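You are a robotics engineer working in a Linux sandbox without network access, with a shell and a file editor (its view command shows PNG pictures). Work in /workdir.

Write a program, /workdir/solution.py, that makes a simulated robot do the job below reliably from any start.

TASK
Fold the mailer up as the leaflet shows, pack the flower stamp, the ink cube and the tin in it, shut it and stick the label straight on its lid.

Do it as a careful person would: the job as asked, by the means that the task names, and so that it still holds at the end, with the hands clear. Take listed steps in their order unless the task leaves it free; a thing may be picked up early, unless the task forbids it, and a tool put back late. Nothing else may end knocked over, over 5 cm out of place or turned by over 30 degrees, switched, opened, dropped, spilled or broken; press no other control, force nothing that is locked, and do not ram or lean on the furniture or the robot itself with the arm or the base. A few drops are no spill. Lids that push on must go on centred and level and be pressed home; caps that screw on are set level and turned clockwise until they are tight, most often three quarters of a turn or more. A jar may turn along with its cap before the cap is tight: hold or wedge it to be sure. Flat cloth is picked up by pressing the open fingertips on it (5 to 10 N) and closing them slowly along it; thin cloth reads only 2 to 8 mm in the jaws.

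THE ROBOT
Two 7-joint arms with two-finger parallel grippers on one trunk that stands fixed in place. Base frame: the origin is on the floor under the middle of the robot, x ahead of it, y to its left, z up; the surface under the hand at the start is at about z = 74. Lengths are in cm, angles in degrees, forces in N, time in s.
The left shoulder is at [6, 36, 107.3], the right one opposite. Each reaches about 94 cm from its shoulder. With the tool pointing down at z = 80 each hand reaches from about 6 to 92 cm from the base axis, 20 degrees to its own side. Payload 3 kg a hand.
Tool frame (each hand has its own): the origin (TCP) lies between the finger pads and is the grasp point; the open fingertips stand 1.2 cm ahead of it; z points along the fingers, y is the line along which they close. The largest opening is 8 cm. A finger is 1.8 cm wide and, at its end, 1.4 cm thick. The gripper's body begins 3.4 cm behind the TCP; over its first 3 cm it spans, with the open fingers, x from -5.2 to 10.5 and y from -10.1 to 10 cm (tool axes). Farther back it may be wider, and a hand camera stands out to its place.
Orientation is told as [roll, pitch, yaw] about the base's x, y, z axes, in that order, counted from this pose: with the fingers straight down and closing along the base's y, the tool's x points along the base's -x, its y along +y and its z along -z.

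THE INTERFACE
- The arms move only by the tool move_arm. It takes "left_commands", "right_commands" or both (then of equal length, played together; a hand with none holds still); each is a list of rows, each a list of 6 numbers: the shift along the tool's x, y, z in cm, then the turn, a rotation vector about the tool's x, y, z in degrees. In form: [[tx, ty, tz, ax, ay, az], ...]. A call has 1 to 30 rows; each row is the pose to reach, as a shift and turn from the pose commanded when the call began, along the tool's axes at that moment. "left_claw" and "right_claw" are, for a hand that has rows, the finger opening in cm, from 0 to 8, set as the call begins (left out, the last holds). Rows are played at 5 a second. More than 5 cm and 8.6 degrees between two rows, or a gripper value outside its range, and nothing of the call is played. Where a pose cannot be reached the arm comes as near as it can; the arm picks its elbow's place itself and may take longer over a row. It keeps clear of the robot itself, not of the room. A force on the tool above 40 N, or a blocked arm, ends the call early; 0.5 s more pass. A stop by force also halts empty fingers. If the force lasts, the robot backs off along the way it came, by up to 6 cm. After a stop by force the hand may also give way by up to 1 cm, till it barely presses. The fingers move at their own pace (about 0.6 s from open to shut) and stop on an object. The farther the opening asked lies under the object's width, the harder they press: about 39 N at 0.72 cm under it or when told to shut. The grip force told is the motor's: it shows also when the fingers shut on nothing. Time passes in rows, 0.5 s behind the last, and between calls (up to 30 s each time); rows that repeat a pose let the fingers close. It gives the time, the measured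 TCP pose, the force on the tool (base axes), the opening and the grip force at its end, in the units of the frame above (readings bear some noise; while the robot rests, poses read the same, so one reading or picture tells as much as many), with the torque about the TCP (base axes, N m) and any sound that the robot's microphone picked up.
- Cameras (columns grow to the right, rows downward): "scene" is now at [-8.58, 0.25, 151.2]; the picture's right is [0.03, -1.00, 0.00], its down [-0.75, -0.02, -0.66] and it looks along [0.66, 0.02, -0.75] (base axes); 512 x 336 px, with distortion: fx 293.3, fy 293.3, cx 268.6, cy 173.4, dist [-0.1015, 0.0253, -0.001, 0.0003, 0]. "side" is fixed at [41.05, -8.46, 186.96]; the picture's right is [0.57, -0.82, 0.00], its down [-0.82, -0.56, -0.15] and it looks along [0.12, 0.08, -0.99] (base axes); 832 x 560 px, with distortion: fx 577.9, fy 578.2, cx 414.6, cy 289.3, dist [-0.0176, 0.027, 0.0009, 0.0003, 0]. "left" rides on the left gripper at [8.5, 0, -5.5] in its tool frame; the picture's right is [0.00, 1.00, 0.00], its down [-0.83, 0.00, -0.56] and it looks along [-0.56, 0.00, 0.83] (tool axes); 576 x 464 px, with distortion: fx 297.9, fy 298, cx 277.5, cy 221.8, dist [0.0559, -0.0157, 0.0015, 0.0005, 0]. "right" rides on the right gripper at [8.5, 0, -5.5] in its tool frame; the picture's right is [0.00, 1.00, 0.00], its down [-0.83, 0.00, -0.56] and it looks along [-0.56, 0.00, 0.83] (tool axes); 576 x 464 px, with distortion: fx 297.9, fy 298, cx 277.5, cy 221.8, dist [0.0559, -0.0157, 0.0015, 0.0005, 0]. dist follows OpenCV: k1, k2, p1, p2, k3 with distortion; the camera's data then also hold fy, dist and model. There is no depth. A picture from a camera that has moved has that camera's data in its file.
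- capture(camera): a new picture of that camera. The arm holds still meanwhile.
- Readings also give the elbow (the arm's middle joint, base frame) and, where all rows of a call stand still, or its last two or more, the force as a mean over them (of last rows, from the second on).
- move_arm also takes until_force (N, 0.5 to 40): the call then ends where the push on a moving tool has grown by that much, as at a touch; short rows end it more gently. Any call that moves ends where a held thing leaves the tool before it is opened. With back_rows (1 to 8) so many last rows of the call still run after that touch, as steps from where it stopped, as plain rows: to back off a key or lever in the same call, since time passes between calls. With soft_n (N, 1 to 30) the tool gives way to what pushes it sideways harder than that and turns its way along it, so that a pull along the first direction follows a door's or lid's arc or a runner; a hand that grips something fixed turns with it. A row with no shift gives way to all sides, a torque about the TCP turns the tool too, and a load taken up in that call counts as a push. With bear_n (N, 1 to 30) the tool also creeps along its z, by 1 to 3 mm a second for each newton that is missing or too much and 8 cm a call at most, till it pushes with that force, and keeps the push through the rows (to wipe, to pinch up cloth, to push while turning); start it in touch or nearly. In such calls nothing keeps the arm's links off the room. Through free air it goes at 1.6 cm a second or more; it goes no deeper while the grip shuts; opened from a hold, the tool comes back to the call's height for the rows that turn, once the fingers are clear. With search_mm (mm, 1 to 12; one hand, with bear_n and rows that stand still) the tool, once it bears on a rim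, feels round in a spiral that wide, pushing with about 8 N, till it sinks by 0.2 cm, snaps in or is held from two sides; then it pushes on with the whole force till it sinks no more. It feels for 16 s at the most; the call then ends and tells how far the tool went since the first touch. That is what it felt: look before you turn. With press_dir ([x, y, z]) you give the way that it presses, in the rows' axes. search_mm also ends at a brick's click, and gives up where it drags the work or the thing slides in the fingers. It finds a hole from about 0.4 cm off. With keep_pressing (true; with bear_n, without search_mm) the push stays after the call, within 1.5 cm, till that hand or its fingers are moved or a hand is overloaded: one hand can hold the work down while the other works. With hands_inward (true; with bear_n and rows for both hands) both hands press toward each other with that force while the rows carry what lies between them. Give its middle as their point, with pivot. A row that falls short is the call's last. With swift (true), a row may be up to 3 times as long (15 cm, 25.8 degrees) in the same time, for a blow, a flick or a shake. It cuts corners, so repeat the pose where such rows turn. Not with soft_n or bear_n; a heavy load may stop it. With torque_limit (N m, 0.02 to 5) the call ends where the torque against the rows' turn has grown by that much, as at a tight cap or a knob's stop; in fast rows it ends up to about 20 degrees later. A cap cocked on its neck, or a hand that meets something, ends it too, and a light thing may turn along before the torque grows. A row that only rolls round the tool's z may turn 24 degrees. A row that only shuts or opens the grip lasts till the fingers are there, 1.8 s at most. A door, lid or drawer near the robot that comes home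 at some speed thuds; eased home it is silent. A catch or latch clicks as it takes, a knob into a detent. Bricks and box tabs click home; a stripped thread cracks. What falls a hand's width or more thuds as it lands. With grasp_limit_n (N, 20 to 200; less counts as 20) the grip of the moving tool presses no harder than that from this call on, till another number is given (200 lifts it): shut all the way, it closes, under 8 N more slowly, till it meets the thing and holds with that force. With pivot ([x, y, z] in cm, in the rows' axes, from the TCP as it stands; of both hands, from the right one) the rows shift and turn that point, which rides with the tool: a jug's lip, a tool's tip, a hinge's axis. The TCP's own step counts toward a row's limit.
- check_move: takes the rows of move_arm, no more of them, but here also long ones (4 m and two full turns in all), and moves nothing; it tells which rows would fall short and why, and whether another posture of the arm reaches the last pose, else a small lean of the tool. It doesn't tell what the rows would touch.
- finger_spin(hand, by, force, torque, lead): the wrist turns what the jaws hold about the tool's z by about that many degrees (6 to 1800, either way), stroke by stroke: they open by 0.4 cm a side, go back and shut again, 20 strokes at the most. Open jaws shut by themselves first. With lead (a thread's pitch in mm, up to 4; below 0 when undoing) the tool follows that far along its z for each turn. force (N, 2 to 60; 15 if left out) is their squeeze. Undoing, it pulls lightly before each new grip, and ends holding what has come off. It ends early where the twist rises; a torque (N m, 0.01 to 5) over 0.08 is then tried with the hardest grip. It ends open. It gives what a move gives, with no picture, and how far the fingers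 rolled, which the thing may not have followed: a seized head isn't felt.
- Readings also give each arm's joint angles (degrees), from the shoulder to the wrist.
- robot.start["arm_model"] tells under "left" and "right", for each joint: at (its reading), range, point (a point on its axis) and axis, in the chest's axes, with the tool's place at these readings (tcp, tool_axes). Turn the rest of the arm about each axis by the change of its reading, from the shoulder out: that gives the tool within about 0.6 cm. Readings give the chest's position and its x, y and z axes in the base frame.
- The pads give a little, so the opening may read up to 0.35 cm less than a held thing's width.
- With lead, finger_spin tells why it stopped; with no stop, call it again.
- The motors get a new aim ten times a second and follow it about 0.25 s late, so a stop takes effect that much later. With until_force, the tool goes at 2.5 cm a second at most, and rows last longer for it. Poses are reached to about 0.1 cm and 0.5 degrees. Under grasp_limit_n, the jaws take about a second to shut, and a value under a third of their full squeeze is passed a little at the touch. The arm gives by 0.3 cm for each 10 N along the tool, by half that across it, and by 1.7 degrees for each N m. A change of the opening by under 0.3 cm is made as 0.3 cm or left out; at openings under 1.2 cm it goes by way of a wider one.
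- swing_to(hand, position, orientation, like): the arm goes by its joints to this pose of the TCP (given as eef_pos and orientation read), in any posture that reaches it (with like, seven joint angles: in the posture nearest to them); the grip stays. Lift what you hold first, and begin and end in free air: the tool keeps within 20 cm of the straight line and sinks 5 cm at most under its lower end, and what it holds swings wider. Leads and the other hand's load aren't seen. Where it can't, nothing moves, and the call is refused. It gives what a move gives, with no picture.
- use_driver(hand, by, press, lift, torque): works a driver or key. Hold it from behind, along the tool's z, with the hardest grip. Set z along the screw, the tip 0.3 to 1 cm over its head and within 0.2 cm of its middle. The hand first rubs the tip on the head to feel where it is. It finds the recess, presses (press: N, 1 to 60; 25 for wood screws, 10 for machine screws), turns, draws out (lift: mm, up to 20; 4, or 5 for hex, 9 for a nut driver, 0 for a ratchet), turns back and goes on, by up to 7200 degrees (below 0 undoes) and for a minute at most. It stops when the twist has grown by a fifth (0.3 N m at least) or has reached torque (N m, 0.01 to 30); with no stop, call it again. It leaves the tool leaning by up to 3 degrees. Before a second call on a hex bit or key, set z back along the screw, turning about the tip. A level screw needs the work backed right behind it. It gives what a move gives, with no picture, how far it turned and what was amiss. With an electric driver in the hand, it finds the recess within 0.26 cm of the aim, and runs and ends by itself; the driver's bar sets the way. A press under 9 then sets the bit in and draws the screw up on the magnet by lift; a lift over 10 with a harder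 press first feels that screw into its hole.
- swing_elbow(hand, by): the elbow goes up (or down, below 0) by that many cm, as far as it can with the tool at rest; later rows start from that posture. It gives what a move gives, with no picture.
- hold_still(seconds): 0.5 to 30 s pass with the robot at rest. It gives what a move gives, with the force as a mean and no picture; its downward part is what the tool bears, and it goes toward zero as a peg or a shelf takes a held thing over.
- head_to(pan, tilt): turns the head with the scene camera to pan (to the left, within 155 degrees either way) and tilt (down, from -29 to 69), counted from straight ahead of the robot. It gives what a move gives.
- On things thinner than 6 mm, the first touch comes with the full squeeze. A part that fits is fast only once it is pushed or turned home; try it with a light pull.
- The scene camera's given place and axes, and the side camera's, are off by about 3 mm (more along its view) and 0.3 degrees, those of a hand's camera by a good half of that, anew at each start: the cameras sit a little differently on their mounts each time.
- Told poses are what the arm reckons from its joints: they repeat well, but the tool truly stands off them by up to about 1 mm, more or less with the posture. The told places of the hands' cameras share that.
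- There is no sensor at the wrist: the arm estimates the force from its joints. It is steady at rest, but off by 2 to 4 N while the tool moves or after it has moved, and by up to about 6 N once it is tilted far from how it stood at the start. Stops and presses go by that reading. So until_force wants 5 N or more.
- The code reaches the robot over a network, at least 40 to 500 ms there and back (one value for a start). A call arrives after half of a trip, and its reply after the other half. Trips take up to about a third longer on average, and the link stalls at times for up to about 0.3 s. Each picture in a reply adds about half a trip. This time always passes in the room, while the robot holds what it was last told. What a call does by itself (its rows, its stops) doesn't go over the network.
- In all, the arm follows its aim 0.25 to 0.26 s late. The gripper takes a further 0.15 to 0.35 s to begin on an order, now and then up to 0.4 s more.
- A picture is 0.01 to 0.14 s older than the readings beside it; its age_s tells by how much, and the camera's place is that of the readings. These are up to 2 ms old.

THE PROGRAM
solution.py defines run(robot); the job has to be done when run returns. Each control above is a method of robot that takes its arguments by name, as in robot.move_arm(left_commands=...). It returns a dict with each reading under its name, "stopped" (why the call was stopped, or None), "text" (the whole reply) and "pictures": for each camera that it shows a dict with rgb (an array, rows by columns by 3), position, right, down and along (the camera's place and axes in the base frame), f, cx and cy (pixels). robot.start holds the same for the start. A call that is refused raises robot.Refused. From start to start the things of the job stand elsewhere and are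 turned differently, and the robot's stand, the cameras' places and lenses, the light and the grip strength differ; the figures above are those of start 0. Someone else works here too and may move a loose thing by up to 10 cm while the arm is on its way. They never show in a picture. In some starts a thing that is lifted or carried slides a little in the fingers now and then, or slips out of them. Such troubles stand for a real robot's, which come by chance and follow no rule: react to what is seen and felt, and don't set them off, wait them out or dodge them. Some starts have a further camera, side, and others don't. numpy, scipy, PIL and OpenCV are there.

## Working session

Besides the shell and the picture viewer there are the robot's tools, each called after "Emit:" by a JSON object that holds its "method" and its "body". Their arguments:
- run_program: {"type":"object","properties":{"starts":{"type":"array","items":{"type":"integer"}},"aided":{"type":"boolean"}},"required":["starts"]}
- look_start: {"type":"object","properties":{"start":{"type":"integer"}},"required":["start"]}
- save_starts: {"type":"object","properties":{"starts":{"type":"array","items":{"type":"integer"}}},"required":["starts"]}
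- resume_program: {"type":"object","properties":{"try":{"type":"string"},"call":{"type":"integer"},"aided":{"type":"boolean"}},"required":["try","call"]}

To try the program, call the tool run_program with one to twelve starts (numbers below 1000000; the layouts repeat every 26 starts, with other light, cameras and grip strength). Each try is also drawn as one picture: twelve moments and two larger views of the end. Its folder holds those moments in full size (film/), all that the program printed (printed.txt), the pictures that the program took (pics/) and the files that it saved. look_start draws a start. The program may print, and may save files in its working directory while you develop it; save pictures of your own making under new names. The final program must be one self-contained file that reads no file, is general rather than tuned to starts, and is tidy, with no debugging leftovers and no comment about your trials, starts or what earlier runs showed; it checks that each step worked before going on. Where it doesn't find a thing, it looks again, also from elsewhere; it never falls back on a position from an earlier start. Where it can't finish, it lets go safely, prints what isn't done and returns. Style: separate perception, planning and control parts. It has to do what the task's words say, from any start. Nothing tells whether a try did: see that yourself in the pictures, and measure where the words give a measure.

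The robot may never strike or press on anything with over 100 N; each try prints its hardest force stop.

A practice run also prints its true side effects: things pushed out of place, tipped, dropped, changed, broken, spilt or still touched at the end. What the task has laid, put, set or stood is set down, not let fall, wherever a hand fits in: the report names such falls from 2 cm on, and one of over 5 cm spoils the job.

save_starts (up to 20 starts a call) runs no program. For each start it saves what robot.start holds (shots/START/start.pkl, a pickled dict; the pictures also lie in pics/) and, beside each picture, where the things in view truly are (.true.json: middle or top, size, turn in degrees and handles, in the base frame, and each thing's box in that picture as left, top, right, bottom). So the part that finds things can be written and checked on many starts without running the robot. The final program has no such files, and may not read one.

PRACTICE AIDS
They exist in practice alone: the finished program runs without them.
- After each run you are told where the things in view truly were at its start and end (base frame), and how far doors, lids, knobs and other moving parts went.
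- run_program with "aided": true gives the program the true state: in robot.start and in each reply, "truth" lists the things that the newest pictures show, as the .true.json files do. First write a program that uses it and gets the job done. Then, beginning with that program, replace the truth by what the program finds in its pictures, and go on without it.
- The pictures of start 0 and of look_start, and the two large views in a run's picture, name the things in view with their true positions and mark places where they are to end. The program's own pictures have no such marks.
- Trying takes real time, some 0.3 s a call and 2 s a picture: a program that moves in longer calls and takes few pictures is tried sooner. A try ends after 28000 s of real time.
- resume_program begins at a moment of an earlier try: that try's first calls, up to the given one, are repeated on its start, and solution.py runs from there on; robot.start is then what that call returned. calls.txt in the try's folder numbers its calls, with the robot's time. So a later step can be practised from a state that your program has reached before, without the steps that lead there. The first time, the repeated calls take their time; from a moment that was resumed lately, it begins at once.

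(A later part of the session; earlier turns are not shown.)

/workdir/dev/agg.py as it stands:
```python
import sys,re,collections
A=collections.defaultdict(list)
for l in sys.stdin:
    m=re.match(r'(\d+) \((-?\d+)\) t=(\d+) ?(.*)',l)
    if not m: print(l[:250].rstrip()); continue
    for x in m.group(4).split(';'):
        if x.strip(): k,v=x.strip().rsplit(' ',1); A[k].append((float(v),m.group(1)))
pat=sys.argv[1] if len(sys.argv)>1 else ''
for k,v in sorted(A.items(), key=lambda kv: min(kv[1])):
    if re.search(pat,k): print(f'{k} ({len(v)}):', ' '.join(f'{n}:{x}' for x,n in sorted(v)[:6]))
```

```bash
cd /workdir; for s in 16 19 23 7 4 8 22 12 18; do echo "## $s"; sed -n '/job.box=/,$p' runs/075_start$s/log.txt | grep -vE "^==|see |elbow" | cut -c1-200 | sed -E 's/None +\| //'; done | grep -vE " (pin|over|swung):" ; python3 dev/agg.py < tmp/mock1.txt | cut -c1-170
```

```text
## 16
   grasp (np.float64(0.5196195807448005), 'left', 0)
   swung 24.9 l None [ -12  -10    0  148    0   41 -102] [ -13  -10    0  148    0   42 -102]
   swung 30.7 l None [ 62  43  16  77 -63  81  31] [ 62  43  15  77 -63  81  31]
35 at label:lab[41.8 -0.7  7.7]/0/23 l p=[43.32 -4.11  9.21] F=[-0.7 -0.2  0.8] w=2.55 q=[ 63  55  11  76 -66  73  38]
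37 pinched:lab[41.8 -0.5  8.3]/0/23 l p=[43.33 -4.15  9.39] F=[-0.7 -0.8  4.5] w=0.03 q=[ 63  55  11  75 -66  74  38]
42 peeled:lab[41.   1.2 19.2]/42/23 l p=[42.37 -1.8  22.06] F=[-1.8 -0.2  1. ] w=0.03 q=[ 59  43  14  79 -64  78  29]
   swung 45.2 l None [  40   -7  -11  151 -118   26   48] [  35   -7   -7  151 -118   25   49]
49 laid:lab[ 2.  -0.1  5.6]/43/-1 l p=[ 1.99 -3.41  8.51] F=[ 0.3 -1.3  4.2] w=0.03 q=[  43   10   -6  154 -133   40   76]
   swung 59.3 r None [ -59   58   95  133  -62   72 -108] [ -59   56   95  133  -61   71 -109]
63 drawn:lab[-1.  -3.1 13. ]/42/-1 l p=[-0.99 -6.47 15.9 ] F=[ 0.3 -0.3  1.4] w=0.03 q=[  41  -10   -7  165 -126   34   62]
   refused Refused: it found no way there; nothing moved left [  41  -10   -7  165 -126   34   62] [-110   58  101  142  -62   71   31] [39.53 17.5  89.99] [48.  45.5 96. ]
   TROUBLE ['run', '<module>', 'swing_aside', '<run_path>.Trouble: the left arm could not be swung aside'] [[41, -10, -7, 165, -126, 34, 62], [-7, 76, 71, 92, -53, 68, -107]]
## 19
   grasp (np.float64(0.40871736472377285), 'left', -14)
   swung 20.8 l None [ 62  51  19  68 -75  67  28] [ 62  51  18  68 -75  67  28]
24 at label:lab[42.3 -1.2  7.8]/0/16 l p=[43.04 -4.67  9.22] F=[-0.2  1.3  3.3] w=2.65 q=[ 63  63  14  64 -79  61  35]
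26 pinched:lab[42.2 -0.9  8.4]/1/16 l p=[43.09 -4.64  9.21] F=[-0.2  1.6  3.1] w=0.04 q=[ 63  63  14  63 -79  61  35]
31 peeled:lab[41.7  0.8 19.4]/44/16 l p=[42.33 -2.18 22.07] F=[ 0.1 -0.4  1.8] w=0.04 q=[ 59  50  18  69 -76  64  26]
   swung 34.4 l None [  54    0  -18  141 -133   20   67] [  48    0  -12  141 -133   20   67]
38 laid:lab[ 2.  -0.5  5.8]/43/0 l p=[ 1.78 -3.53  8.48] F=[-1.7  0.8  2.8] w=0.04 q=[  54   16   -9  145 -143   35   89]
   swung 47.0 r None [ -77   58  100  141  -62   71 -118] [ -78   58  100  141  -61   71 -118]
50 drawn:lab[-1.1 -3.5 13.3]/43/0 l p=[-1.24 -6.54 15.95] F=[1.3 0.5 3. ] w=0.04 q=[  53   -2  -10  155 -137   30   77]
   refused Refused: it found no way there; nothing moved left [  53   -2  -10  155 -137   30   77] [-98  59 102 144 -61  71  44] [39.56  7.79 89.97] [48.  35.5 96. ]
   TROUBLE ['run', '<module>', 'swing_aside', '<run_path>.Trouble: the left arm could not be swung aside'] [[53, -2, -10, 155, -137, 30, 77], [-23, 71, 72, 109, -54, 65, -109]]
## 23
   grasp (np.float64(0.5588216802552216), 'left', 0)
   swung 23.0 l None [ 62  21  -2 113 -86  32  26] [ 58  22   1 113 -87  33  27]
26 at label:lab[37.4  3.9  7.7]/0/-16 l p=[36.7   0.43  9.21] F=[ 1.7  2.7 -2.4] w=2.57 q=[  60   39   -2  104 -100   31   42]
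28 pinched:lab[37.5  4.1  8.3]/0/-16 l p=[36.71  0.42  9.25] F=[ 1.6  3.2 -1.2] w=0.04 q=[ 60  39  -2 104 -99  31  42]
34 peeled:lab[38.   5.8 19.4]/43/-16 l p=[37.38  2.82 22.15] F=[-0.2  1.6 -1.5] w=0.04 q=[ 56  26   0 106 -85  31  22]
   swung 35.7 l None [  40   -8  -10  152 -116   27   48] [  42   -8  -11  152 -116   27   48]
39 laid:lab[ 1.7 -0.4  5.8]/43/0 l p=[ 2.03 -3.47  8.51] F=[ 0.4  3.5 -2.9] w=0.04 q=[  46   10   -6  154 -129   40   76]
   swung 53.4 r None [ -61   58   96  134  -62   72 -108] [ -61   55   96  134  -60   70 -109]
57 drawn:lab[-1.2 -3.4 13.3]/42/0 l p=[-0.96 -6.46 15.95] F=[ 1.6  2.2 -0.5] w=0.04 q=[  43  -11   -7  165 -122   35   61]
   refused Refused: it found no way there; nothing moved left [  43  -11   -7  165 -122   35   61] [-109   58  101  143  -62   71   32] [38.53 16.5  89.99] [48.  44.5 96. ]
   TROUBLE ['run', '<module>', 'swing_aside', '<run_path>.Trouble: the left arm could not be swung aside'] [[43, -11, -7, 165, -122, 35, 61], [-9, 74, 71, 96, -53, 66, -106]]
## 7
   grasp (np.float64(0.28680484166376013), 'left', 0)
   swung 20.8 l None [ -5 -11   0 149   0  41 -95] [ -3 -11  -1 149   0  41 -95]
   swung 26.2 l None [ 62  31   3  98 -79  37  19] [ 60  31   5  98 -80  38  19]
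30 at label:lab[41.3  0.6  7.9]/0/-17 l p=[40.35 -2.68  9.28] F=[-0.  -1.4 -0.3] w=2.57 q=[ 62  47   0  90 -89  34  31]
32 pinched:lab[41.4  0.9  8.4]/2/-17 l p=[40.34 -2.71  9.25] F=[ 0.7 -3.1 -0.7] w=0.04 q=[ 62  47   0  90 -89  34  31]
38 peeled:lab[41.9  2.7 19.5]/42/-17 l p=[41.09 -0.29 22.1 ] F=[ 0.9 -3.6 -1.3] w=0.04 q=[ 58  36   4  91 -77  36  14]
   swung 40.0 l None [  53   -1  -18  145 -110   29   45] [  43   -1   -8  145 -110   28   46]
44 laid:lab[ 1.9 -0.4  5.9]/43/0 l p=[ 2.04 -3.46  8.55] F=[ 0.9 -3.4  0.2] w=0.04 q=[  45   14   -3  147 -123   39   71]
   swung 54.6 r None [ -69   58   98  138  -62   72 -113] [ -69   58   98  138  -62   71 -113]
59 drawn:lab[-1.  -3.4 13.4]/42/0 l p=[-0.92 -6.5  16.02] F=[ 1.6 -3.2 -1.1] w=0.04 q=[  44   -4   -3  158 -116   35   59]
   swung 64.5 l None [-104   59  102  144  -62   71   38] [-105   57  102  144  -60   70   38]
## 4
   grasp (np.float64(0.46103436557281097), 'right', -14)
   swung 26.5 r None [   1   -2   -2  144 -122   23 -141] [   8   -2   -9  144 -122   23 -141]
30 at label:lab[39.1 16.4  7.8]/0/-8 r p=[38.38 12.97  9.17] F=[0.7 1.7 3.4] w=2.57 q=[   8   20   -6  136 -139   32 -117]
32 pinched:lab[39.2 16.6  8.4]/0/-8 r p=[38.36 12.96  9.19] F=[0.1 1.4 5.7] w=0.04 q=[   8   20   -6  136 -139   32 -117]
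38 peeled:lab[39.5 18.4 19.4]/42/-8 r p=[38.74 15.38 22.06] F=[-0.9  0.   2.8] w=0.04 q=[   8    4  -11  136 -121   20 -142]
   swung 40.6 r None [  46    7    3  135  -80   49 -149] [  44    7    6  135  -80   49 -149]
45 laid:lab[ 2.  -0.4  5.8]/43/1 r p=[ 1.79 -3.42  8.5 ] F=[-1.4  2.   2. ] w=0.04 q=[  47   22    7  135  -91   52 -128]
   swung 53.0 l None [ -89   59  101  143  -62   71 -127] [ -90   58  102  144  -61   71 -127]
58 drawn:lab[ 5.  -3.4 13.3]/44/1 r p=[ 4.76 -6.38 15.99] F=[-0.6 -0.7  3.3] w=0.04 q=[  46    5    9  146  -84   51 -136]
   refused Refused: it found no way there; nothing moved right [  46    5    9  146  -84   51 -136] [-88  59 101 143 -62  71  54] [39.56 -4.21 89.97] [ 48.  -28.5  96. ]
   TROUBLE ['run', '<module>', 'swing_aside', '<run_path>.Trouble: the right arm could not be swung aside'] [[-27, 69, 71, 113, -52, 63, -111], [46, 5, 9, 146, -84, 51, -136]]
## 8
   grasp (np.float64(0.3762959849840104), 'left', -14)
   swung 19.7 l None [ 60  52  -1  66 -65  32   8] [ 61  52  -2  66 -64  31   8]
23 at label:lab[39.9 11.1  7.7]/0/-4 l p=[39.36  7.51  9.09] F=[0.6 4.4 0.7] w=2.64 q=[ 61  70  -5  52 -66  27  13]
25 pinched:lab[40.1 11.5  8.4]/1/-6 l p=[39.45  7.44  9.39] F=[4.7 6.6 4.4] w=0.04 q=[ 61  70  -6  53 -66  28  13]
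30 peeled:lab[40.2 13.3 19. ]/43/-6 l p=[39.57  9.95 21.9 ] F=[1.1 4.3 3.4] w=0.04 q=[ 57  59   0  55 -60  32   0]
   swung 32.9 l None [  55    5  -15  135 -126   20   63] [  54    5  -15  136 -126   20   63]
36 laid:lab[ 2.2 -0.2  5.5]/43/-2 l p=[ 1.72 -3.57  8.47] F=[0.1 6.6 3.4] w=0.04 q=[  57   19  -10  138 -138   33   86]
   swung 46.1 r None [ -84   58  101  143  -62   71 -123] [ -85   58  101  143  -61   71 -123]
50 drawn:lab[-0.7 -3.1 12.9]/43/-1 l p=[-1.27 -6.56 15.95] F=[1.1 4.4 1.5] w=0.04 q=[  56    2  -11  149 -132   29   75]
   swung 52.1 l stopped (left hand): the held thing left the tool; the commanded pose is now the measured one [-92  59 102 144 -61  71  50] [ 49   0 -15 142 -77  35  42]
   TROUBLE ['run', '<module>', 'swing_aside', '<run_path>.Trouble: the left arm could not be swung aside'] [[49, 0, -15, 142, -77, 35, 42], [-29, 70, 72, 111, -53, 65, -112]]
## 22
   grasp (np.float64(0.319452029597292), 'right', 0)
   swung 18.9 r None [ 16  14 -27 125  96  37 -32] [ 13  14 -25 125  96  37 -32]
22 at label:lab[40.9 21.6  7.7]/0/33 r p=[42.95 18.74  9.18] F=[1.8 0.7 0.2] w=2.6 q=[ 11  33 -22 118 113  42 -47]
24 pinched:lab[40.8 21.9  8.3]/0/33 r p=[42.93 18.77  9.22] F=[0.3 1.7 2. ] w=0.05 q=[ 11  33 -22 117 113  42 -47]
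29 peeled:lab[39.8 23.3 19.3]/43/32 r p=[41.57 20.79 22.02] F=[ 0.8  0.7 -0.3] w=0.05 q=[ 15  19 -23 118  97  35 -29]
   swung 35.5 r None [  42    8   -1  132  -99   31 -140] [  40    8    0  132  -99   31 -141]
39 laid:lab[ 1.8 -0.3  5.8]/42/0 r p=[ 1.97 -3.52  8.55] F=[1.2 1.  1. ] w=0.05 q=[  43   22    2  133 -114   39 -118]
   swung 46.1 l None [ -86   58   99  139  -62   71 -128] [ -86   57   99  139  -61   71 -128]
50 drawn:lab[ 4.8 -3.3 13.1]/43/0 r p=[ 5.01 -6.52 15.94] F=[ 1.   0.7 -0.1] w=0.05 q=[  43    6    2  144 -108   36 -126]
   refused Refused: it found no way there; nothing moved right [  43    6    2  144 -108   36 -126] [-83  58  98 139 -62  72  53] [44.03 -4.   89.99] [ 50.5 -28.   96. ]
   TROUBLE ['run', '<module>', 'swing_aside', '<run_path>.Trouble: the right arm could not be swung aside'] [[-25, 70, 71, 105, -51, 67, -115], [43, 6, 2, 144, -108, 36, -126]]
## 12
   grasp (np.float64(0.4161499285308854), 'right', 0)
   swung 20.5 r None [ 25 -18 -31 159 106  21 -48] [ 26 -19 -32 159 107  21 -49]
24 at label:lab[42.8  8.   7.6]/0/31 r p=[45.    4.77  9.21] F=[ 1.2 -4.2 -2. ] w=2.66 q=[ 25  12 -31 152 129  44 -68]
26 pinched:lab[42.6  8.4  8.3]/0/31 r p=[45.01  4.79  9.51] F=[ 1.9 -4.5  5.2] w=0.03 q=[ 25  11 -32 153 129  44 -68]
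31 peeled:lab[41.6 10.  18.9]/43/31 r p=[43.61  7.02 22.06] F=[-1.6 -2.2 -1.7] w=0.03 q=[ 27 -10 -28 152 112  22 -48]
   swung 37.2 r None [  47   10    4  130  -89   39 -142] [  48   10    3  130  -89   39 -142]
41 laid:lab[1.7 0.3 5.4]/43/1 r p=[ 1.96 -3.48  8.63] F=[ 0.1  0.2 -1.6] w=0.03 q=[  52   24    5  130 -101   43 -122]
   swung 48.7 l None [-100   59  102  144  -61   71 -137] [-101   59  102  144  -61   71 -137]
53 drawn:lab[ 4.8 -2.7 12.8]/43/0 r p=[ 5.05 -6.54 16.1 ] F=[ 0.5 -1.1 -3.3] w=0.03 q=[  51    8    6  141  -95   43 -128]
   refused Refused: it found no way there; nothing moved right [  51    8    6  141  -95   43 -128] [-75  58  99 140 -62  71  63] [38.53  3.   89.99] [ 48. -21.  96.]
   TROUBLE ['run', '<module>', 'swing_aside', '<run_path>.Trouble: the right arm could not be swung aside'] [[-40, 65, 72, 123, -52, 62, -114], [51, 8, 6, 141, -95, 43, -128]]
## 18
   grasp (np.float64(0.350940334440465), 'left', 0)
   swung 20.9 l None [ -4 -11   0 150   0  41 -94] [ -3 -11  -1 150   0  41 -94]
   swung 26.7 l None [ 62  58   3  52 -58  73  14] [ 62  58   2  53 -57  72  13]
30 at label:lab[38.5 13.6  7.7]/0/19 l p=[39.73 10.22  9.22] F=[4.9 0.4 3.1] w=2.63 q=[ 62  73   0  44 -57  67  18]
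32 pinched:lab[38.4 13.8  8.3]/0/19 l p=[39.74 10.2   9.25] F=[3.8 1.1 4.9] w=0.04 q=[ 62  73   0  44 -57  67  18]
38 peeled:lab[37.8 15.5 19.3]/42/20 l p=[38.84 12.5  22.08] F=[ 2.9 -0.4  1.9] w=0.04 q=[ 60  60   0  50 -55  69  10]
   swung 41.8 l None [  53   -3  -16  147 -108   30   45] [  45   -3   -8  147 -108   30   45]
46 laid:lab[ 2.1 -0.4  5.7]/43/0 l p=[ 2.1  -3.51  8.52] F=[ 2.4 -0.4  4.4] w=0.04 q=[  54   14   -9  148 -121   39   72]
   swung 55.5 r None [ -70   58   98  138  -62   72 -113] [ -70   58   98  138  -62   71 -114]
60 drawn:lab[-0.9 -3.3 13.2]/43/0 l p=[-0.96 -6.46 16.  ] F=[4.5 0.2 2.8] w=0.04 q=[  52   -5   -9  159 -114   37   58]
   refused Refused: it found no way there; nothing moved left [  52   -5   -9  159 -114   37   58] [-104   59  102  144  -61   71   39] [39.03 11.5  89.99] [48.  39.5 96. ]
   TROUBLE ['run', '<module>', 'swing_aside', '<run_path>.Trouble: the left arm could not be swung aside'] [[52, -5, -9, 159, -114, 37, 58], [-17, 73, 72, 103, -54, 66, -107]]
wall held:l.speed (2): 23:-13.6 16:-11.3
on lid:l.speed (11): 23:-6.6 20:-5.3 16:-2.8 21:-2.4 6:-1.9 18:-1.6
front ear back:l.speed (7): 7:-6.0 20:-4.8 18:-4.0 19:-3.1 21:-0.1 11:0.4
wall held:l.reach (2): 23:-4.4 16:-0.9
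wall held:l.FOLD (23): 9:-3.2 18:-3.1 23:-3.0 6:-3.0 1:-2.9 7:-2.9
before tuck:l.FOLD (14): 16:-2.0 23:-2.0 18:-1.2 6:-1.2 9:-1.2 1:-1.0
front over:l.FOLD (2): 13:-0.8 16:-0.8
back ear back:l.wind (3): 13:-0.5 23:-0.4 16:-0.3
at front ear:l.wind (3): 13:-0.5 16:-0.3 23:-0.3
placed:r.FOLD (7): 24:-0.5 5:-0.5 8:-0.1 4:0.4 18:0.5 3:0.5
to deep front:r.FOLD (4): 24:-0.5 5:-0.1 8:0.3 4:0.5
down:r.FOLD (7): 5:-0.5 24:-0.3 8:-0.1 18:0.4 19:0.4 4:0.5
to front:l.FOLD (2): 16:-0.4 13:-0.3
drawn:l.FOLD (2): 23:-0.4 16:-0.1
deep front:r.FOLD (3): 24:-0.4 5:0.0 8:0.4
pinched:r.feeder (1): 1:-0.3
back ear back:l.FOLD (3): 13:-0.3 7:-0.2 19:0.5
on lid:l.FOLD (2): 23:-0.1 16:0.1
pinched:r.j7 (1): 12:0.0
64:l.FOLD (2): 13:0.0 16:0.0
before tuck:l.j4 (2): 23:0.0 16:0.1
to pinch:r.feeder (1): 1:0.1
to pinch:r.j7 (1): 12:0.1
wall held:l.j2 (1): 16:0.1
wall held:l.j4 (5): 9:0.1 16:0.2 18:0.3 6:0.4 23:0.5
front over:r.FOLD (1): 19:0.3
away:r.feeder (1): 19:0.3
to front:r.feeder (1): 24:0.3
back ear back:l.j4 (2): 13:0.4 7:0.6
64:r.feeder (1): 24:0.4
free:l.board (1): 24:0.4
placed:l.board (2): 11:0.5 3:0.5
front ear back:l.FOLD (1): 7:0.6
```

```bash
cd /workdir; ls; wc src/*.py; cat build
```

```text
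L
L2
S
T
build
dev
pics
runs
shots
solution.py
src
start0
tmp
   143    635   4938 src/a_geo.py
    68    411   3223 src/b_blank.py
   274   1725  14002 src/bb_see.py
   163   1284   9424 src/bc_plan.py
   328   2509  16431 src/bd_poses.py
   197   1176  10816 src/c_ctrl.py
    72    672   6306 src/d_truth.py
   906   4462  43763 src/e_job.py
    18    107    938 src/z_run.py
  2169  12981 109841 total
#!/usr/bin/env python3
import sys; sys.path.insert(0, '/workdir/dev')
from layouts import layout
S = {None: []}; keys = [None]
for a in sys.argv[1:]:
    if a[0] == '<':     # <run_start:call,run_start:call  following stages apply to these resumed moments
        keys = []
        for b in a[1:].split(','):
            run, call = b.split(':'); st = [x for x in map(eval, open(f'/workdir/runs/{run}/states.txt')) if x[0] == int(call)][-1]
            t = [float(l.split()[1]) for l in open(f'/workdir/runs/{run}/calls.txt') if l.split()[0] == call][0]
            keys.append(t); S.setdefault(t, [f'!job.restore({st[0]}, {st[2]})'])
    elif a[0] == '@': keys = [int(n) for n in a[1:].split(',')]
    else:
        for k in keys: S.setdefault(k, []).extend("survey clear_board raise_front place_blank raise_back stand_walls fold_side('left') move_box('left',job.room.places()[1]) fold_side('right') pack move_box('right',job.room.places()[1]) fold_wing('right') fold_wing('left') shut_lid stick_label".split() if a == 'all' else [a])
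C = {n: [*layout(n)['mailer']['centre'][:2], layout(n)['mailer']['yaw']] for n in S if type(n) is int}
open('/workdir/solution.py', 'w').write(''.join(open(f'/workdir/src/{f}.py').read() for f in 'a_geo b_blank bb_see bc_plan bd_poses c_ctrl d_truth e_job z_run'.split()) + f'STAGES = {S}\nCENTRES = {C}\n')
```

```bash
cd /workdir; cat src/e_job.py | head -520
```

```text
# ---------------------------------------------------------------------------
# Control: the steps of the job
# ---------------------------------------------------------------------------

HOLD = 21.0                 # the force that holds the work down
SPREAD = 60.0               # degrees by which the elbows are swung outward for most steps
FREE_AIR = 10.0             # the height from which an arm may be swung by its joints
CREASE_TIME = 6.0           # a fold sets while it is held


class Job(Dev):
    """Poses given to go() are in the blank's frame, which `box` places on the table."""

    def __init__(self, robot):
        self.arms = Arms(robot)
        self.correction = Pose()                # of the scene camera's pose
        self.room = self.board = self.label = None
        self.box, self.angles = None, {}        # the mailer's pose and folds

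    # --- Moving

    def go(self, hand, *poses, **options):
        return self.arms.go(hand, *[self.box @ pose for pose in poses], **options)

    def go_both(self, ways, claws=None):
        self.arms.move({hand: [self.box @ pose for pose in way] for hand, way in ways.items()}, claws)

    def here(self, hand):
        return self.box.inverse() @ self.arms.aim[hand]

    def aside(self, hand, like=None):
        return waiting_pose(self.box, hand, like or self.here(hand))

    def swing_aside(self, hand, like=None):
        pose = self.box @ self.aside(hand, like)
        if not self.arms.swing(hand, pose, self.arms.limbs[hand].posture(pose, SPREAD)):
            raise Trouble(f'the {hand} arm could not be swung aside')

    def go_aside(self, hand, *poses, like=None, **options):
        """Goes through these poses to the hand's place aside. An arm that winds itself up in free air goes on by its joints."""
        try:
            self.go(hand, *poses, self.aside(hand, like), **options)
        except Trouble:
            if self.here(hand).p[2] < FREE_AIR:
                raise
            print('   UNWIND')  #DEV
            self.swing_aside(hand, like)

    def from_aside(self, hand, *poses, spread=SPREAD, **options):
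        """Goes through these poses by way of the hand's place aside, where it turns as the last of them is."""
        self.go_aside(hand, like=poses[-1], **options)
        self.arms.set_elbow(hand, spread, rise=11 * (self.angles.get('back', 0) > 35))      # over the upright lid
        self.go(hand, *poses, **options)

    def let_go(self, hand):
        self.arms.lift_off(hand)
        self.go_aside(hand, self.here(hand).shifted(10 * Z))

    def draw_back(self):
        """Lets go of any card in the jaws and takes both hands aside, the one that holds the work down last."""
        for hand in sorted(OUTWARD, key=lambda hand: hand in self.arms.pressing):
            if CARD / 2 < self.arms.opening(hand) < 1.2:
                self.arms.grip(hand, 3, grasp_limit_n=200)
            if self.here(hand).p[2] < 20:
                with suppress(Trouble):         # the way up may be barred
                    self.arms.lift_off(hand)
                    self.arms.shift(hand, 10 * Z)
                self.go_aside(hand)

    def persist(self, failure, attempt, worked, tries=3):
        """Makes attempts till a check shows that one has worked."""
        for _ in range(tries):
            try:
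                attempt()
            except Trouble:
                self.report()  #DEV
                self.draw_back()
            if worked():
                return
            print('   RETRY', failure)  #DEV
        raise Trouble(failure)

    # --- Looking

    def view(self, camera):
        picture = self.arms.picture(camera)
        self.keep(camera)  #DEV
        return View(picture, self.correction if camera == 'scene' else Pose())

    def seek(self, name, find):
        """Looks for a thing with the scene camera, turning the head if need be."""
        for head in (None, (15, 50), (-15, 50), (0, 54)):
            if head:
                self.arms.turn_head(*head)
            found = find(self.view('scene'))
            if found:
                return found
        raise Trouble(f'the {name} was not found')

    def refit(self, cameras, guesses=({},)):
        """Reads the mailer's pose anew, with the back wall's lean and the folds that are guessed at. Returns the mismatch."""
        if self.mock(): return self.angles.update(guesses[0]) or 0  #DEV
        free = sorted({*guesses[0], *({'back'} & {*self.angles})})
        self.box, self.angles, mismatch = track_mailer([self.view(camera) for camera in cameras], self.box, self.angles, free, guesses)
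        self.compare(free)  #DEV
        return mismatch

    def look(self, *guesses):
        """Looks at the mailer with the scene camera and, if that doesn't show it well, with all cameras."""
        before = self.box, self.angles
        if self.refit(['scene'], guesses or [{}]) > POOR_FIT:
            self.box, self.angles = before
            self.look_round(*guesses)

    def look_round(self, *guesses):
        self.draw_back()
        self.arms.move(side_views(self.box), {hand: 8 for hand in OUTWARD})
        self.refit(['scene', *OUTWARD], guesses or [{}])

    def seen_folded(self, name, least, expected, failed):
        self.look({name: expected}, {name: failed})
        return self.angles[name] > least

    def survey(self):
        """Finds everything on the table, and sets the scene camera right by what the hand cameras see."""
        arms, apart = self.arms, {hand: [tool((55, 40 * sign, 110), sign * Y)] for hand, sign in OUTWARD.items()}
        arms.move(apart)
        if self.mock(): return self.pretend()  #DEV
        blank = self.seek('blank', find_flat_blank)
        arms.move(side_views(blank))
        self.box = fit_mailer([self.view(hand) for hand in OUTWARD], blank, {}).box
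        self.compare()  #DEV
        self.correction = fit_camera(self.view('scene'), self.box)
        arms.move(apart)
        self.board, self.label = self.seek('board', find_board), self.seek('label', find_fed_label)
        self.room = Room(*find_table_span(self.view('scene')), self.board, self.label)

    def see_board(self):
        if self.mock(): return self.room.set_board(self.board)  #DEV
        self.board = find_board(self.view('scene')) or self.board
        self.room.set_board(self.board)

    # --- Making room

    def clear_board(self):
        """Slides the board aside a little where it lies on the blank or leaves too little room."""
        arms, shift = self.arms, self.room.make_room(self.box)
        if not shift.any():
            return
        on_board = board_hold(self.board)
        on_blank = self.box @ tool((4, 0, CARD + 1), self.box.R.T @ -Y, at=(0, 0, TIP))
        arms.move({'left': [on_board.shifted(14 * Z), on_board.shifted(2 * Z)],
                   'right': [on_blank.shifted(14 * Z), on_blank]}, {'left': 6, 'right': 5})
        with suppress(Trouble):
            arms.press_down('right', 20)
            if not arms.go('left', on_board, step=0.5, until_force=9):
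                arms.touch_down('left')
                arms.bear('left', 9, 4)
                arms.shift('left', shift, step=0.4, bear_n=9)
                self.board = self.board.shifted(shift)
        self.trace(f'board slid {shift}', 'left')  #DEV
        self.draw_back()
        self.look()
        self.see_board()

    # --- Holding the work

    def hold_flap(self, hand):
        """Holds the blank by the flat side flap on the hand's side."""
        if hand not in self.arms.pressing:
            hold = flap_hold(hand)
            self.from_aside(hand, hold.shifted(12 * Z), hold, claw=5.5)
            self.arms.press_down(hand, HOLD)

    def hold_wall(self, hand):
        """Holds the box by pressing on the top of a finished side wall."""
        if hand not in self.arms.pressing:
            hold = wall_hold(hand)
            self.from_aside(hand, off_wall(hand), hold, claw=0)
            self.arms.press_down(hand, HOLD)
            self.trace('wall held', hand)  #DEV

    def leave_wall(self, hand):
        if hand in self.arms.pressing:
            self.arms.lift_off(hand)
            self.go_aside(hand, off_wall(hand))

    def hold_against(self, worker):
        """The other hand holds the work while this one folds its side. The left side is folded first."""
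        self.hold_flap('right') if worker == 'left' else self.hold_wall('left')

    def slide_box(self, hand, goal):
        """Draws the box to a new place by a finished side wall."""
        grip = wall_finger(hand, WIDTH - 0.235, 4.6, across=0)
        outside = grip.shifted(vec(SIDE[hand] * 10, -2, 9))
        self.from_aside(hand, outside, grip.shifted(6 * Z), grip, claw=4)
        self.go(hand, grip, grip, grip, claw=0)
        self.trace('wall taken', hand)  #DEV
        if self.arms.opening(hand) < CARD:
            raise Trouble('the side wall is not in the jaws')
        self.arms.go(hand, goal @ grip.shifted(0.1 * Z), goal @ grip, step=2, swing=4)
        self.box = goal
        self.go(hand, grip, grip, grip, claw=4)
        self.go_aside(hand, grip.shifted(6 * Z), outside)
        self.trace('slid', hand)  #DEV

    def move_box(self, hand, goal):
        def arrived():
            self.look()
            return self.box.near(goal, 2, 5)

        if not self.box.near(goal, 1.5, 4):
            self.persist('the box could not be moved', lambda: self.slide_box(hand, goal), arrived)

    # --- Lifting a flat panel

    def feel_edge(self, hand, on_edge, length, inward, force):
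        """Slides a fingertip along the table against a flat panel's edge till it pushes with that force.
        Returns how far the aim then lies beyond the edge, and its height."""
        arms = self.arms
        touched = arms.touch_down(hand)         # there is no table beside an edge that overhangs it
        floor = self.here(hand).p[2] - TIP if touched else -0.1
        height, out = floor + 0.05, length + 0.5
        self.go(hand, on_edge(length + 0.8, floor + 0.3), on_edge(length + 0.6, floor + 0.1), *[on_edge(out, height)] * 2)
        idle, push = arms.force(hand), 0
        while push < force:
            told = (self.box.inverse() @ arms.pose(hand)).p[2] - TIP
            height += np.clip(floor + 0.03 - told, -0.04, 0.04) + (0.03 if (arms.force(hand) - idle)[2] > 4 else 0)
            out -= 0.25 if push < 3.5 else 0.15
            if out < length - 1.5:
                raise Trouble("a panel's edge was not felt")
            self.go(hand, *[on_edge(out, height)] * 2, step=0.1)
            push = (idle - arms.force(hand)) @ self.box.R @ inward
            if self.mock(): push = (length - out) * 30  #DEV
            else: print(f'   squeeze {length - out:.2f} h{height - floor:.2f} z{(self.box.inverse() @ arms.pose(hand)).p[2] - TIP - floor:.2f} P{push:.0f} Z{(arms.force(hand) - idle)[2]:.0f}')  #DEV
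        self.trace(f'edge beyond {length - out - 0.35:.2f} floor {height:.2f}', hand)  #DEV
        return length - out - 0.35, height

    def lift_edge(self, hand, up, behind, over):
        """Lifts a panel by the edge that the fingertip clings to, as a fingernail would, then folds it from behind."""
        self.go(hand, *up)
        self.trace('64', hand)  #DEV
        self.go(hand, *behind, step=1.5)
        self.trace('behind', hand)  #DEV
        self.go(hand, *over, step=1.5)

    # --- The front and back walls

    def lift_front(self, force):
        arms, (worker, hold, on_edge) = self.arms, front_lift(self.box)
        holder, start = OTHER[worker], on_edge(FRONT + 0.8, 1.0)
        self.trace('to front')  #DEV
        self.go_both({worker: [self.aside(worker, start)], holder: [self.aside(holder, hold)]}, {worker: 0, holder: 0})
        arms.set_elbow(worker, SPREAD)
        arms.set_elbow(holder, SPREAD)
        self.go_both({worker: [start.shifted(vec(0, 1, 7)), start], holder: [hold.shifted(12 * Z), hold]})
        arms.press_down(holder, HOLD)
        self.lift_edge(worker, *edge_ways(on_edge, FRONT, *self.feel_edge(worker, on_edge, FRONT, Y, force), 104))
        arms.wait(3)
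        self.trace('front over', worker)  #DEV
        self.go_aside(worker, self.here(worker).shifted(-6 * Y), start.shifted(7 * Z), like=start, step=3)
        self.let_go(holder)

    def raise_front(self):
        forces = iter((8, 7, 10, 7, 9))
        self.persist('the front wall did not rise', lambda: self.lift_front(next(forces)),
                     lambda: self.seen_folded('front', 40, 55, 10), tries=5)

    def take_front(self, lean):
        """Closes the jaws round the front wall where it leans, which draws the blank under the hand.
        Returns the grip, with the blank lying on the table."""
        grip, ahead = front_grip(lean), -3.7 / np.tan(np.radians(max(self.angles['front'], 40))) * Y
        over = grip.shifted(ahead)
        drawn = min((ahead, ahead / 2, 0 * ahead), key=lambda end: sum(self.room.crowding(self.box @ Pose(v)) for v in (end, end - ahead)))
        low, high = grip.shifted(drawn).backed(-0.7), grip.shifted(drawn + 0.7 * Z)
        self.from_aside('right', over.backed(9), over.backed(4), claw=6)
        self.go('right', over.backed(-0.7), low, step=2)
        self.go('right', *[low] * 4, grip.shifted(drawn), high, high, high, claw=0)
        self.box = self.box @ Pose(drawn)
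        self.trace('pinched', 'right')  #DEV
        if self.arms.opening('right') < CARD / 2:
            raise Trouble('the front wall is not in the jaws')
        self.arms.touch_down('right', 1.8)
        return Pose((*grip.p[:2], self.here('right').p[2]), grip.R)

    def leave_front(self, grip):
        self.go('right', *[grip.shifted(-d * Y) for d in (0, 0.3, 0.7, 1.0, 1.0)], claw=7)
        clear = grip.shifted(-Y).backed(5)
        self.go_aside('right', clear, clear.shifted(vec(3, 0, 5)))
        self.box = self.box @ Pose(0.7 * Y)

    def draw_blank(self, grip, goal):
        frames = [goal] if self.box.near(goal, 5, 8) else self.room.way(self.box, goal)
        self.arms.go('right', *[frame @ grip.shifted(0.4 * Z) for frame in frames], goal @ grip, step=2.5, swing=6)
        self.box = goal
        self.trace('placed', 'right')  #DEV

    def place_blank(self):
        """Draws the blank to the first work place by its front wall."""
        goal = self.room.places()[0]

        def attempt():
            self.trace('to pinch')  #DEV
            grip = self.take_front(0)
            self.draw_blank(grip, goal)
            self.leave_front(grip)

        def arrived():
            self.look({'front': 55})
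            return self.box.near(goal, 4, 10)

        self.persist('the blank could not be drawn into place', attempt, arrived)
        self.see_board()

    def crease_back(self):
        """Carries the base up and over the back wall, which the other hand holds down."""
        arms, grip, hold = self.arms, self.take_front(18), back_hold()
        self.draw_blank(grip, self.room.places()[0])
        self.from_aside('left', hold.shifted(14 * Z), hold, claw=0)
        arms.press_down('left', 12)
        self.trace('pressed')  #DEV
        way = [carried_base(grip, angle) for angle in steps(0, 114, 7)]
        self.go('right', *way, step=2.5)
        arms.wait(CREASE_TIME)
        self.trace('over', 'right')  #DEV
        self.go('right', *way[-2:-6:-1], step=2.5)
        arms.lift_off('left')
        self.go_aside('left', hold.shifted(vec(-2, 2, 3)), hold.shifted(vec(-18, 3, 14)))
        self.trace('unpressed')  #DEV
        self.go('right', *way[-6::-1], grip.shifted(0.5 * Z), step=2.5)
        self.trace('down')  #DEV
        self.leave_front(grip.shifted(0.5 * Z))

    def raise_back(self):
        def risen():
            self.look({'front': 42, 'back': 50}, {'front': 52, 'back': 5})
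            return self.angles['back'] > 35

        self.persist('the back wall did not rise', self.crease_back, risen)

    def overfold_front(self):
        """Folds the front wall so far that it springs back to upright."""
        self.hold_flap('left')
        start, away = front_push(25, 0).shifted(-0.7 * Y), front_push(100, 8).shifted(-2 * Y)
        self.trace('to deep front')  #DEV
        self.from_aside('right', righted(start.shifted(5 * Z), 1), start, claw=0)
        self.go('right', *[front_push(a, 0) for a in steps(25, 75, 9)], step=1.5)
        self.go('right', *[front_push(75, opening) for opening in (2, 5, 8, 8)], claw=8)
        self.go('right', *[front_push(a, 8) for a in steps(75, 146, 9)], step=1.5)
        self.arms.wait(CREASE_TIME)
        self.trace('deep front', 'right')  #DEV
        self.go('right', *[front_push(a, 8) for a in steps(146, 100, 12)], away, righted(away.shifted(5 * Z), 1), step=2.5)
        self.go_aside('right', like=behind_tuck(34), claw=0)

    def overfold_back(self):
        self.hold_flap('left')
        start, free = behind_tuck(34).shifted(Y), behind_tuck(55)
        self.trace('to deep back')  #DEV
        self.from_aside('right', self.aside('right', start).shifted(4 * Z), start.shifted(vec(8, -2, 15)), start.shifted(12 * Z), start, claw=0)
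        self.go('right', *[behind_tuck(a) for a in steps(34, 85, 6)], step=3)
        self.go('right', back_push(84), step=2)
        self.trace('B88', 'right')  #DEV
        self.go('right', *[back_push(a) for a in steps(88, 148, 7.5)], step=1.2)
        self.arms.wait(CREASE_TIME)
        self.trace('deep back', 'right')  #DEV
        self.go('right', *[back_push(a) for a in steps(148, 88, 10)], back_push(88).shifted(1.5 * Y), step=1.5)
        self.go_aside('right', behind_tuck(80).shifted(1.5 * Y), free, free.shifted(vec(2, 0, 11)), free.shifted(vec(20, -5, 12)))
        self.let_go('left')
        self.trace('away')  #DEV

    def stand_walls(self):
        self.persist('the front wall does not stand', self.overfold_front, lambda: self.seen_folded('front', 60, 85, 45))
        self.angles['front'] = 85
        self.persist('the back wall does not stand', self.overfold_back, lambda: self.seen_folded('back', 72, 85, 52))

    # --- The ears

    def crease_ear(self, hand, wall):
        self.trace(f'at {wall} ear', hand)  #DEV
        self.go(hand, *[ear_push(hand, wall, a) for a in (*steps(-16, 60, 7), *steps(60, 153, 11))], step=1.5)
        self.arms.wait(CREASE_TIME)
        self.trace(f'deep {wall} ear', hand)  #DEV
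        self.go(hand, *[ear_push(hand, wall, a) for a in steps(153, 66, 14)], step=1.5)
        self.trace(f'{wall} ear back', hand)  #DEV

    def crease_ears(self, hand):
        s, back, front = SIDE[hand], ear_push(hand, 'back', -16), ear_push(hand, 'front', -16)
        self.hold_against(hand)
        self.from_aside(hand, back.shifted(vec(s * 4, -1, 11)), back.shifted(vec(s * 3, 0, 4)), claw=EAR_OPENING)
        self.go(hand, back, step=2)
        self.crease_ear(hand, 'back')
        self.go_aside(hand, *[righted(self.here(hand).shifted(vec(s * x, y, z)), share)
                              for x, y, z, share in ((2, -1, 5, 0), (2, -6, 8, 0.5), (10, -6, 14, 1))], like=front)
        self.from_aside(hand, front.shifted(vec(s * 8, 0, 11)), front.shifted(8 * Z), front, spread=0)
        self.crease_ear(hand, 'front')
        self.go_aside(hand, self.here(hand).shifted(vec(0, -1, 7)), self.here(hand).shifted(vec(s * 14, -3, 13)))
        if hand == 'left':
            self.right_walls(hand)
        self.trace('ears done')  #DEV

    def right_walls(self, hand):
        """Pushes the back and front walls upright again, as long as no side wall holds them."""
        out, start = SIDE[hand] * X, behind_wing(hand, 62)
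        self.from_aside(hand, start.shifted(5 * out + vec(0, -3, 2)), start.shifted(4 * out), start, claw=8)
        self.go(hand, *[behind_wing(hand, a) for a in (80, 93, 93, 93)], step=1.2)
        self.go(hand, behind_wing(hand, 80), behind_wing(hand, 80).shifted(5 * out), step=2)
        self.go(hand, before_front(hand, 3.5, 9), before_front(hand, 3.5), claw=EAR_OPENING)
        self.go(hand, *[before_front(hand, -0.1)] * 3, before_front(hand, 1.5), step=1.2)
        self.go_aside(hand, before_front(hand, 1.5, 9), before_front(hand, -2, 14).shifted(14 * out))

    def fold_ears(self, hand):
        ears = f'{hand} front ear', f'{hand} back ear'

        def folded():
            self.look(dict.fromkeys(ears, 90), dict.fromkeys(ears, 20))
            return min(self.angles[ear] for ear in ears) > 50

        self.persist(f'the {hand} ears are not folded in', lambda: self.crease_ears(hand), folded)

    # --- The side walls

    def lift_flap(self, hand, force):
        """Lifts a side flap's inner wall off the table and creases it. The feel of its edge tells the box's place best."""
        s = SIDE[hand]

        def on_edge(out, height):
            return wall_finger(hand, FLAP_EDGE - FLAP + out, height)

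        start = on_edge(FLAP + 0.8, 1.0)
        self.from_aside(hand, start.shifted(12 * Z), start, claw=0)
        ways = edge_ways(on_edge, FLAP, *self.feel_edge(hand, on_edge, FLAP, -s * X, force), 128)
        error = (self.box.inverse() @ self.arms.pose(hand)).p[0] - on_edge(FLAP - 0.23, 0).p[0]
        if getattr(self, 'provoke', 0): self.provoke = 0; self.go(hand, on_edge(FLAP - 1.6, self.here(hand).p[2] - TIP), step=0.1); self.trace('provoked', hand); ways = (ways[0][3:], *ways[1:])  #DEV
        self.lift_edge(hand, *ways)
        self.arms.wait(1.5)
        self.trace(f'over, felt {error:.2f}', hand)  #DEV
        over = self.here(hand)
        self.go(hand, over.shifted(vec(s * 3, 0, 0.5)), over.shifted(vec(s * 5, 0, 4.5)), step=2.5)
        self.box = self.box @ Pose(np.clip(error, -0.5, 0.5) * X)
        self.trace('inner up', hand)  #DEV

    def pinch_inner_wall(self, hand, *way):
        if self.go(hand, *way, step=2, until_force=12):
            raise Trouble('the inner wall is not where it should be')
        self.go(hand, *[way[-1]] * 4, claw=0, grasp_limit_n=20)
        self.trace('pinched', hand)  #DEV
        if self.arms.opening(hand) < CARD / 2:
            raise Trouble('the inner wall is not in the jaws')

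    def draw_side_up(self, hand, depth):
        """Draws the outer wall up by the inner wall, which is pinched that deep."""
        self.go(hand, *[inner_grip(hand, a, depth) for a in (*steps(4, 30, 4), *steps(30, 88, 6))])
        self.arms.wait(2)
        self.trace('88', hand)  #DEV
        if self.arms.opening(hand) < CARD / 2:
            raise Trouble('the inner wall slipped out of the jaws')
        self.go(hand, *[inner_grip(hand, 88, depth)] * 3, claw=4.8, grasp_limit_n=200)
        self.go(hand, wall_finger(hand, 6.5, 14, 4.8), wall_finger(hand, 13.5, 13.5, 4.8, 20), step=2.5)
        self.trace('free', hand)  #DEV

    def raise_by_inner_wall(self, hand):
        grip = inner_grip(hand, 4, PINCH)
        over = grip.shifted(SIDE[hand] * 1.2 * X)
        self.go(hand, over.backed(4.5), over.backed(4.5), claw=7)
        self.pinch_inner_wall(hand, over, grip)
        self.draw_side_up(hand, PINCH)

    def raise_buckled_side(self, hand):
        """The inner wall has bent the wrong way and sticks out level. It is pinched from the side and bent upright."""
        first, *way = unbending_way(hand)
        self.from_aside(hand, righted(first.backed(5).shifted(6 * Z), 0.5), first.backed(5), claw=8)
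        self.pinch_inner_wall(hand, first)
        self.go(hand, *way, step=1)
        self.arms.wait(3)
        self.trace('unbent', hand)  #DEV
        self.draw_side_up(hand, DEEP_PINCH)

    def raise_side(self, hand):
        outer, inner, forces = f'{hand} outer', f'{hand} inner', iter((7, 5.5, 9, 7, 11))

        def attempt():
            self.hold_against(hand)
            bend = self.angles.get(inner, 0)
            if bend < -25:
                self.raise_buckled_side(hand)
            else:
                self.lift_flap(hand, next(forces)) if bend < 40 else self.go_aside(hand, like=inner_grip(hand, 4, PINCH))
                self.raise_by_inner_wall(hand)
            self.angles.update({outer: 50, inner: 52})

        def stands():
            return self.angles.get(outer, 0) > 30 and self.angles[inner] > 25

        def risen():
            if not stands():
                self.look(*[{outer: a, inner: b} for a, b in ((0, 5), (0, 66), (45, 55), (55, -58))])
            return stands()

        self.persist(f'the {hand} side did not rise', attempt, risen, tries=5)

    def roll_side(self, hand):
        """One finger holds the outer wall up, the other folds the inner wall down; then they squeeze both."""
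        self.hold_against(hand)
        self.arms.set_elbow(hand, SPREAD)
        self.go(hand, behind_side(hand, 20, 9, 5.0, 40), behind_side(hand, 17, 3.9, 5.0, 40), claw=5.0, step=3, grasp_limit_n=200)
        self.go(hand, side_push(hand, 45), step=1)
        self.go(hand, *[side_push(hand, a) for a in steps(45, 90, 8)])
        self.trace('raised 90', hand)  #DEV
        self.go(hand, behind_side(hand, WIDTH, 5.0, 5.0), swing=4)
        self.trace('upright', hand)  #DEV
        self.go(hand, behind_side(hand, WIDTH, 3.8, 5.0), step=0.4)
        self.trace('down', hand)  #DEV
        for opening, height in ((4.0, 3.2), (3.2, 2.8), (2.4, 2.55), (1.6, 2.4), (0.9, 2.4)):
            self.go(hand, behind_side(hand, WIDTH, height, opening), claw=opening)
        self.trace('rolled', hand)  #DEV
        self.go(hand, behind_side(hand, WIDTH, 1.85, 0.9), step=0.1)

    def rock_side(self, hand, clicks):
```

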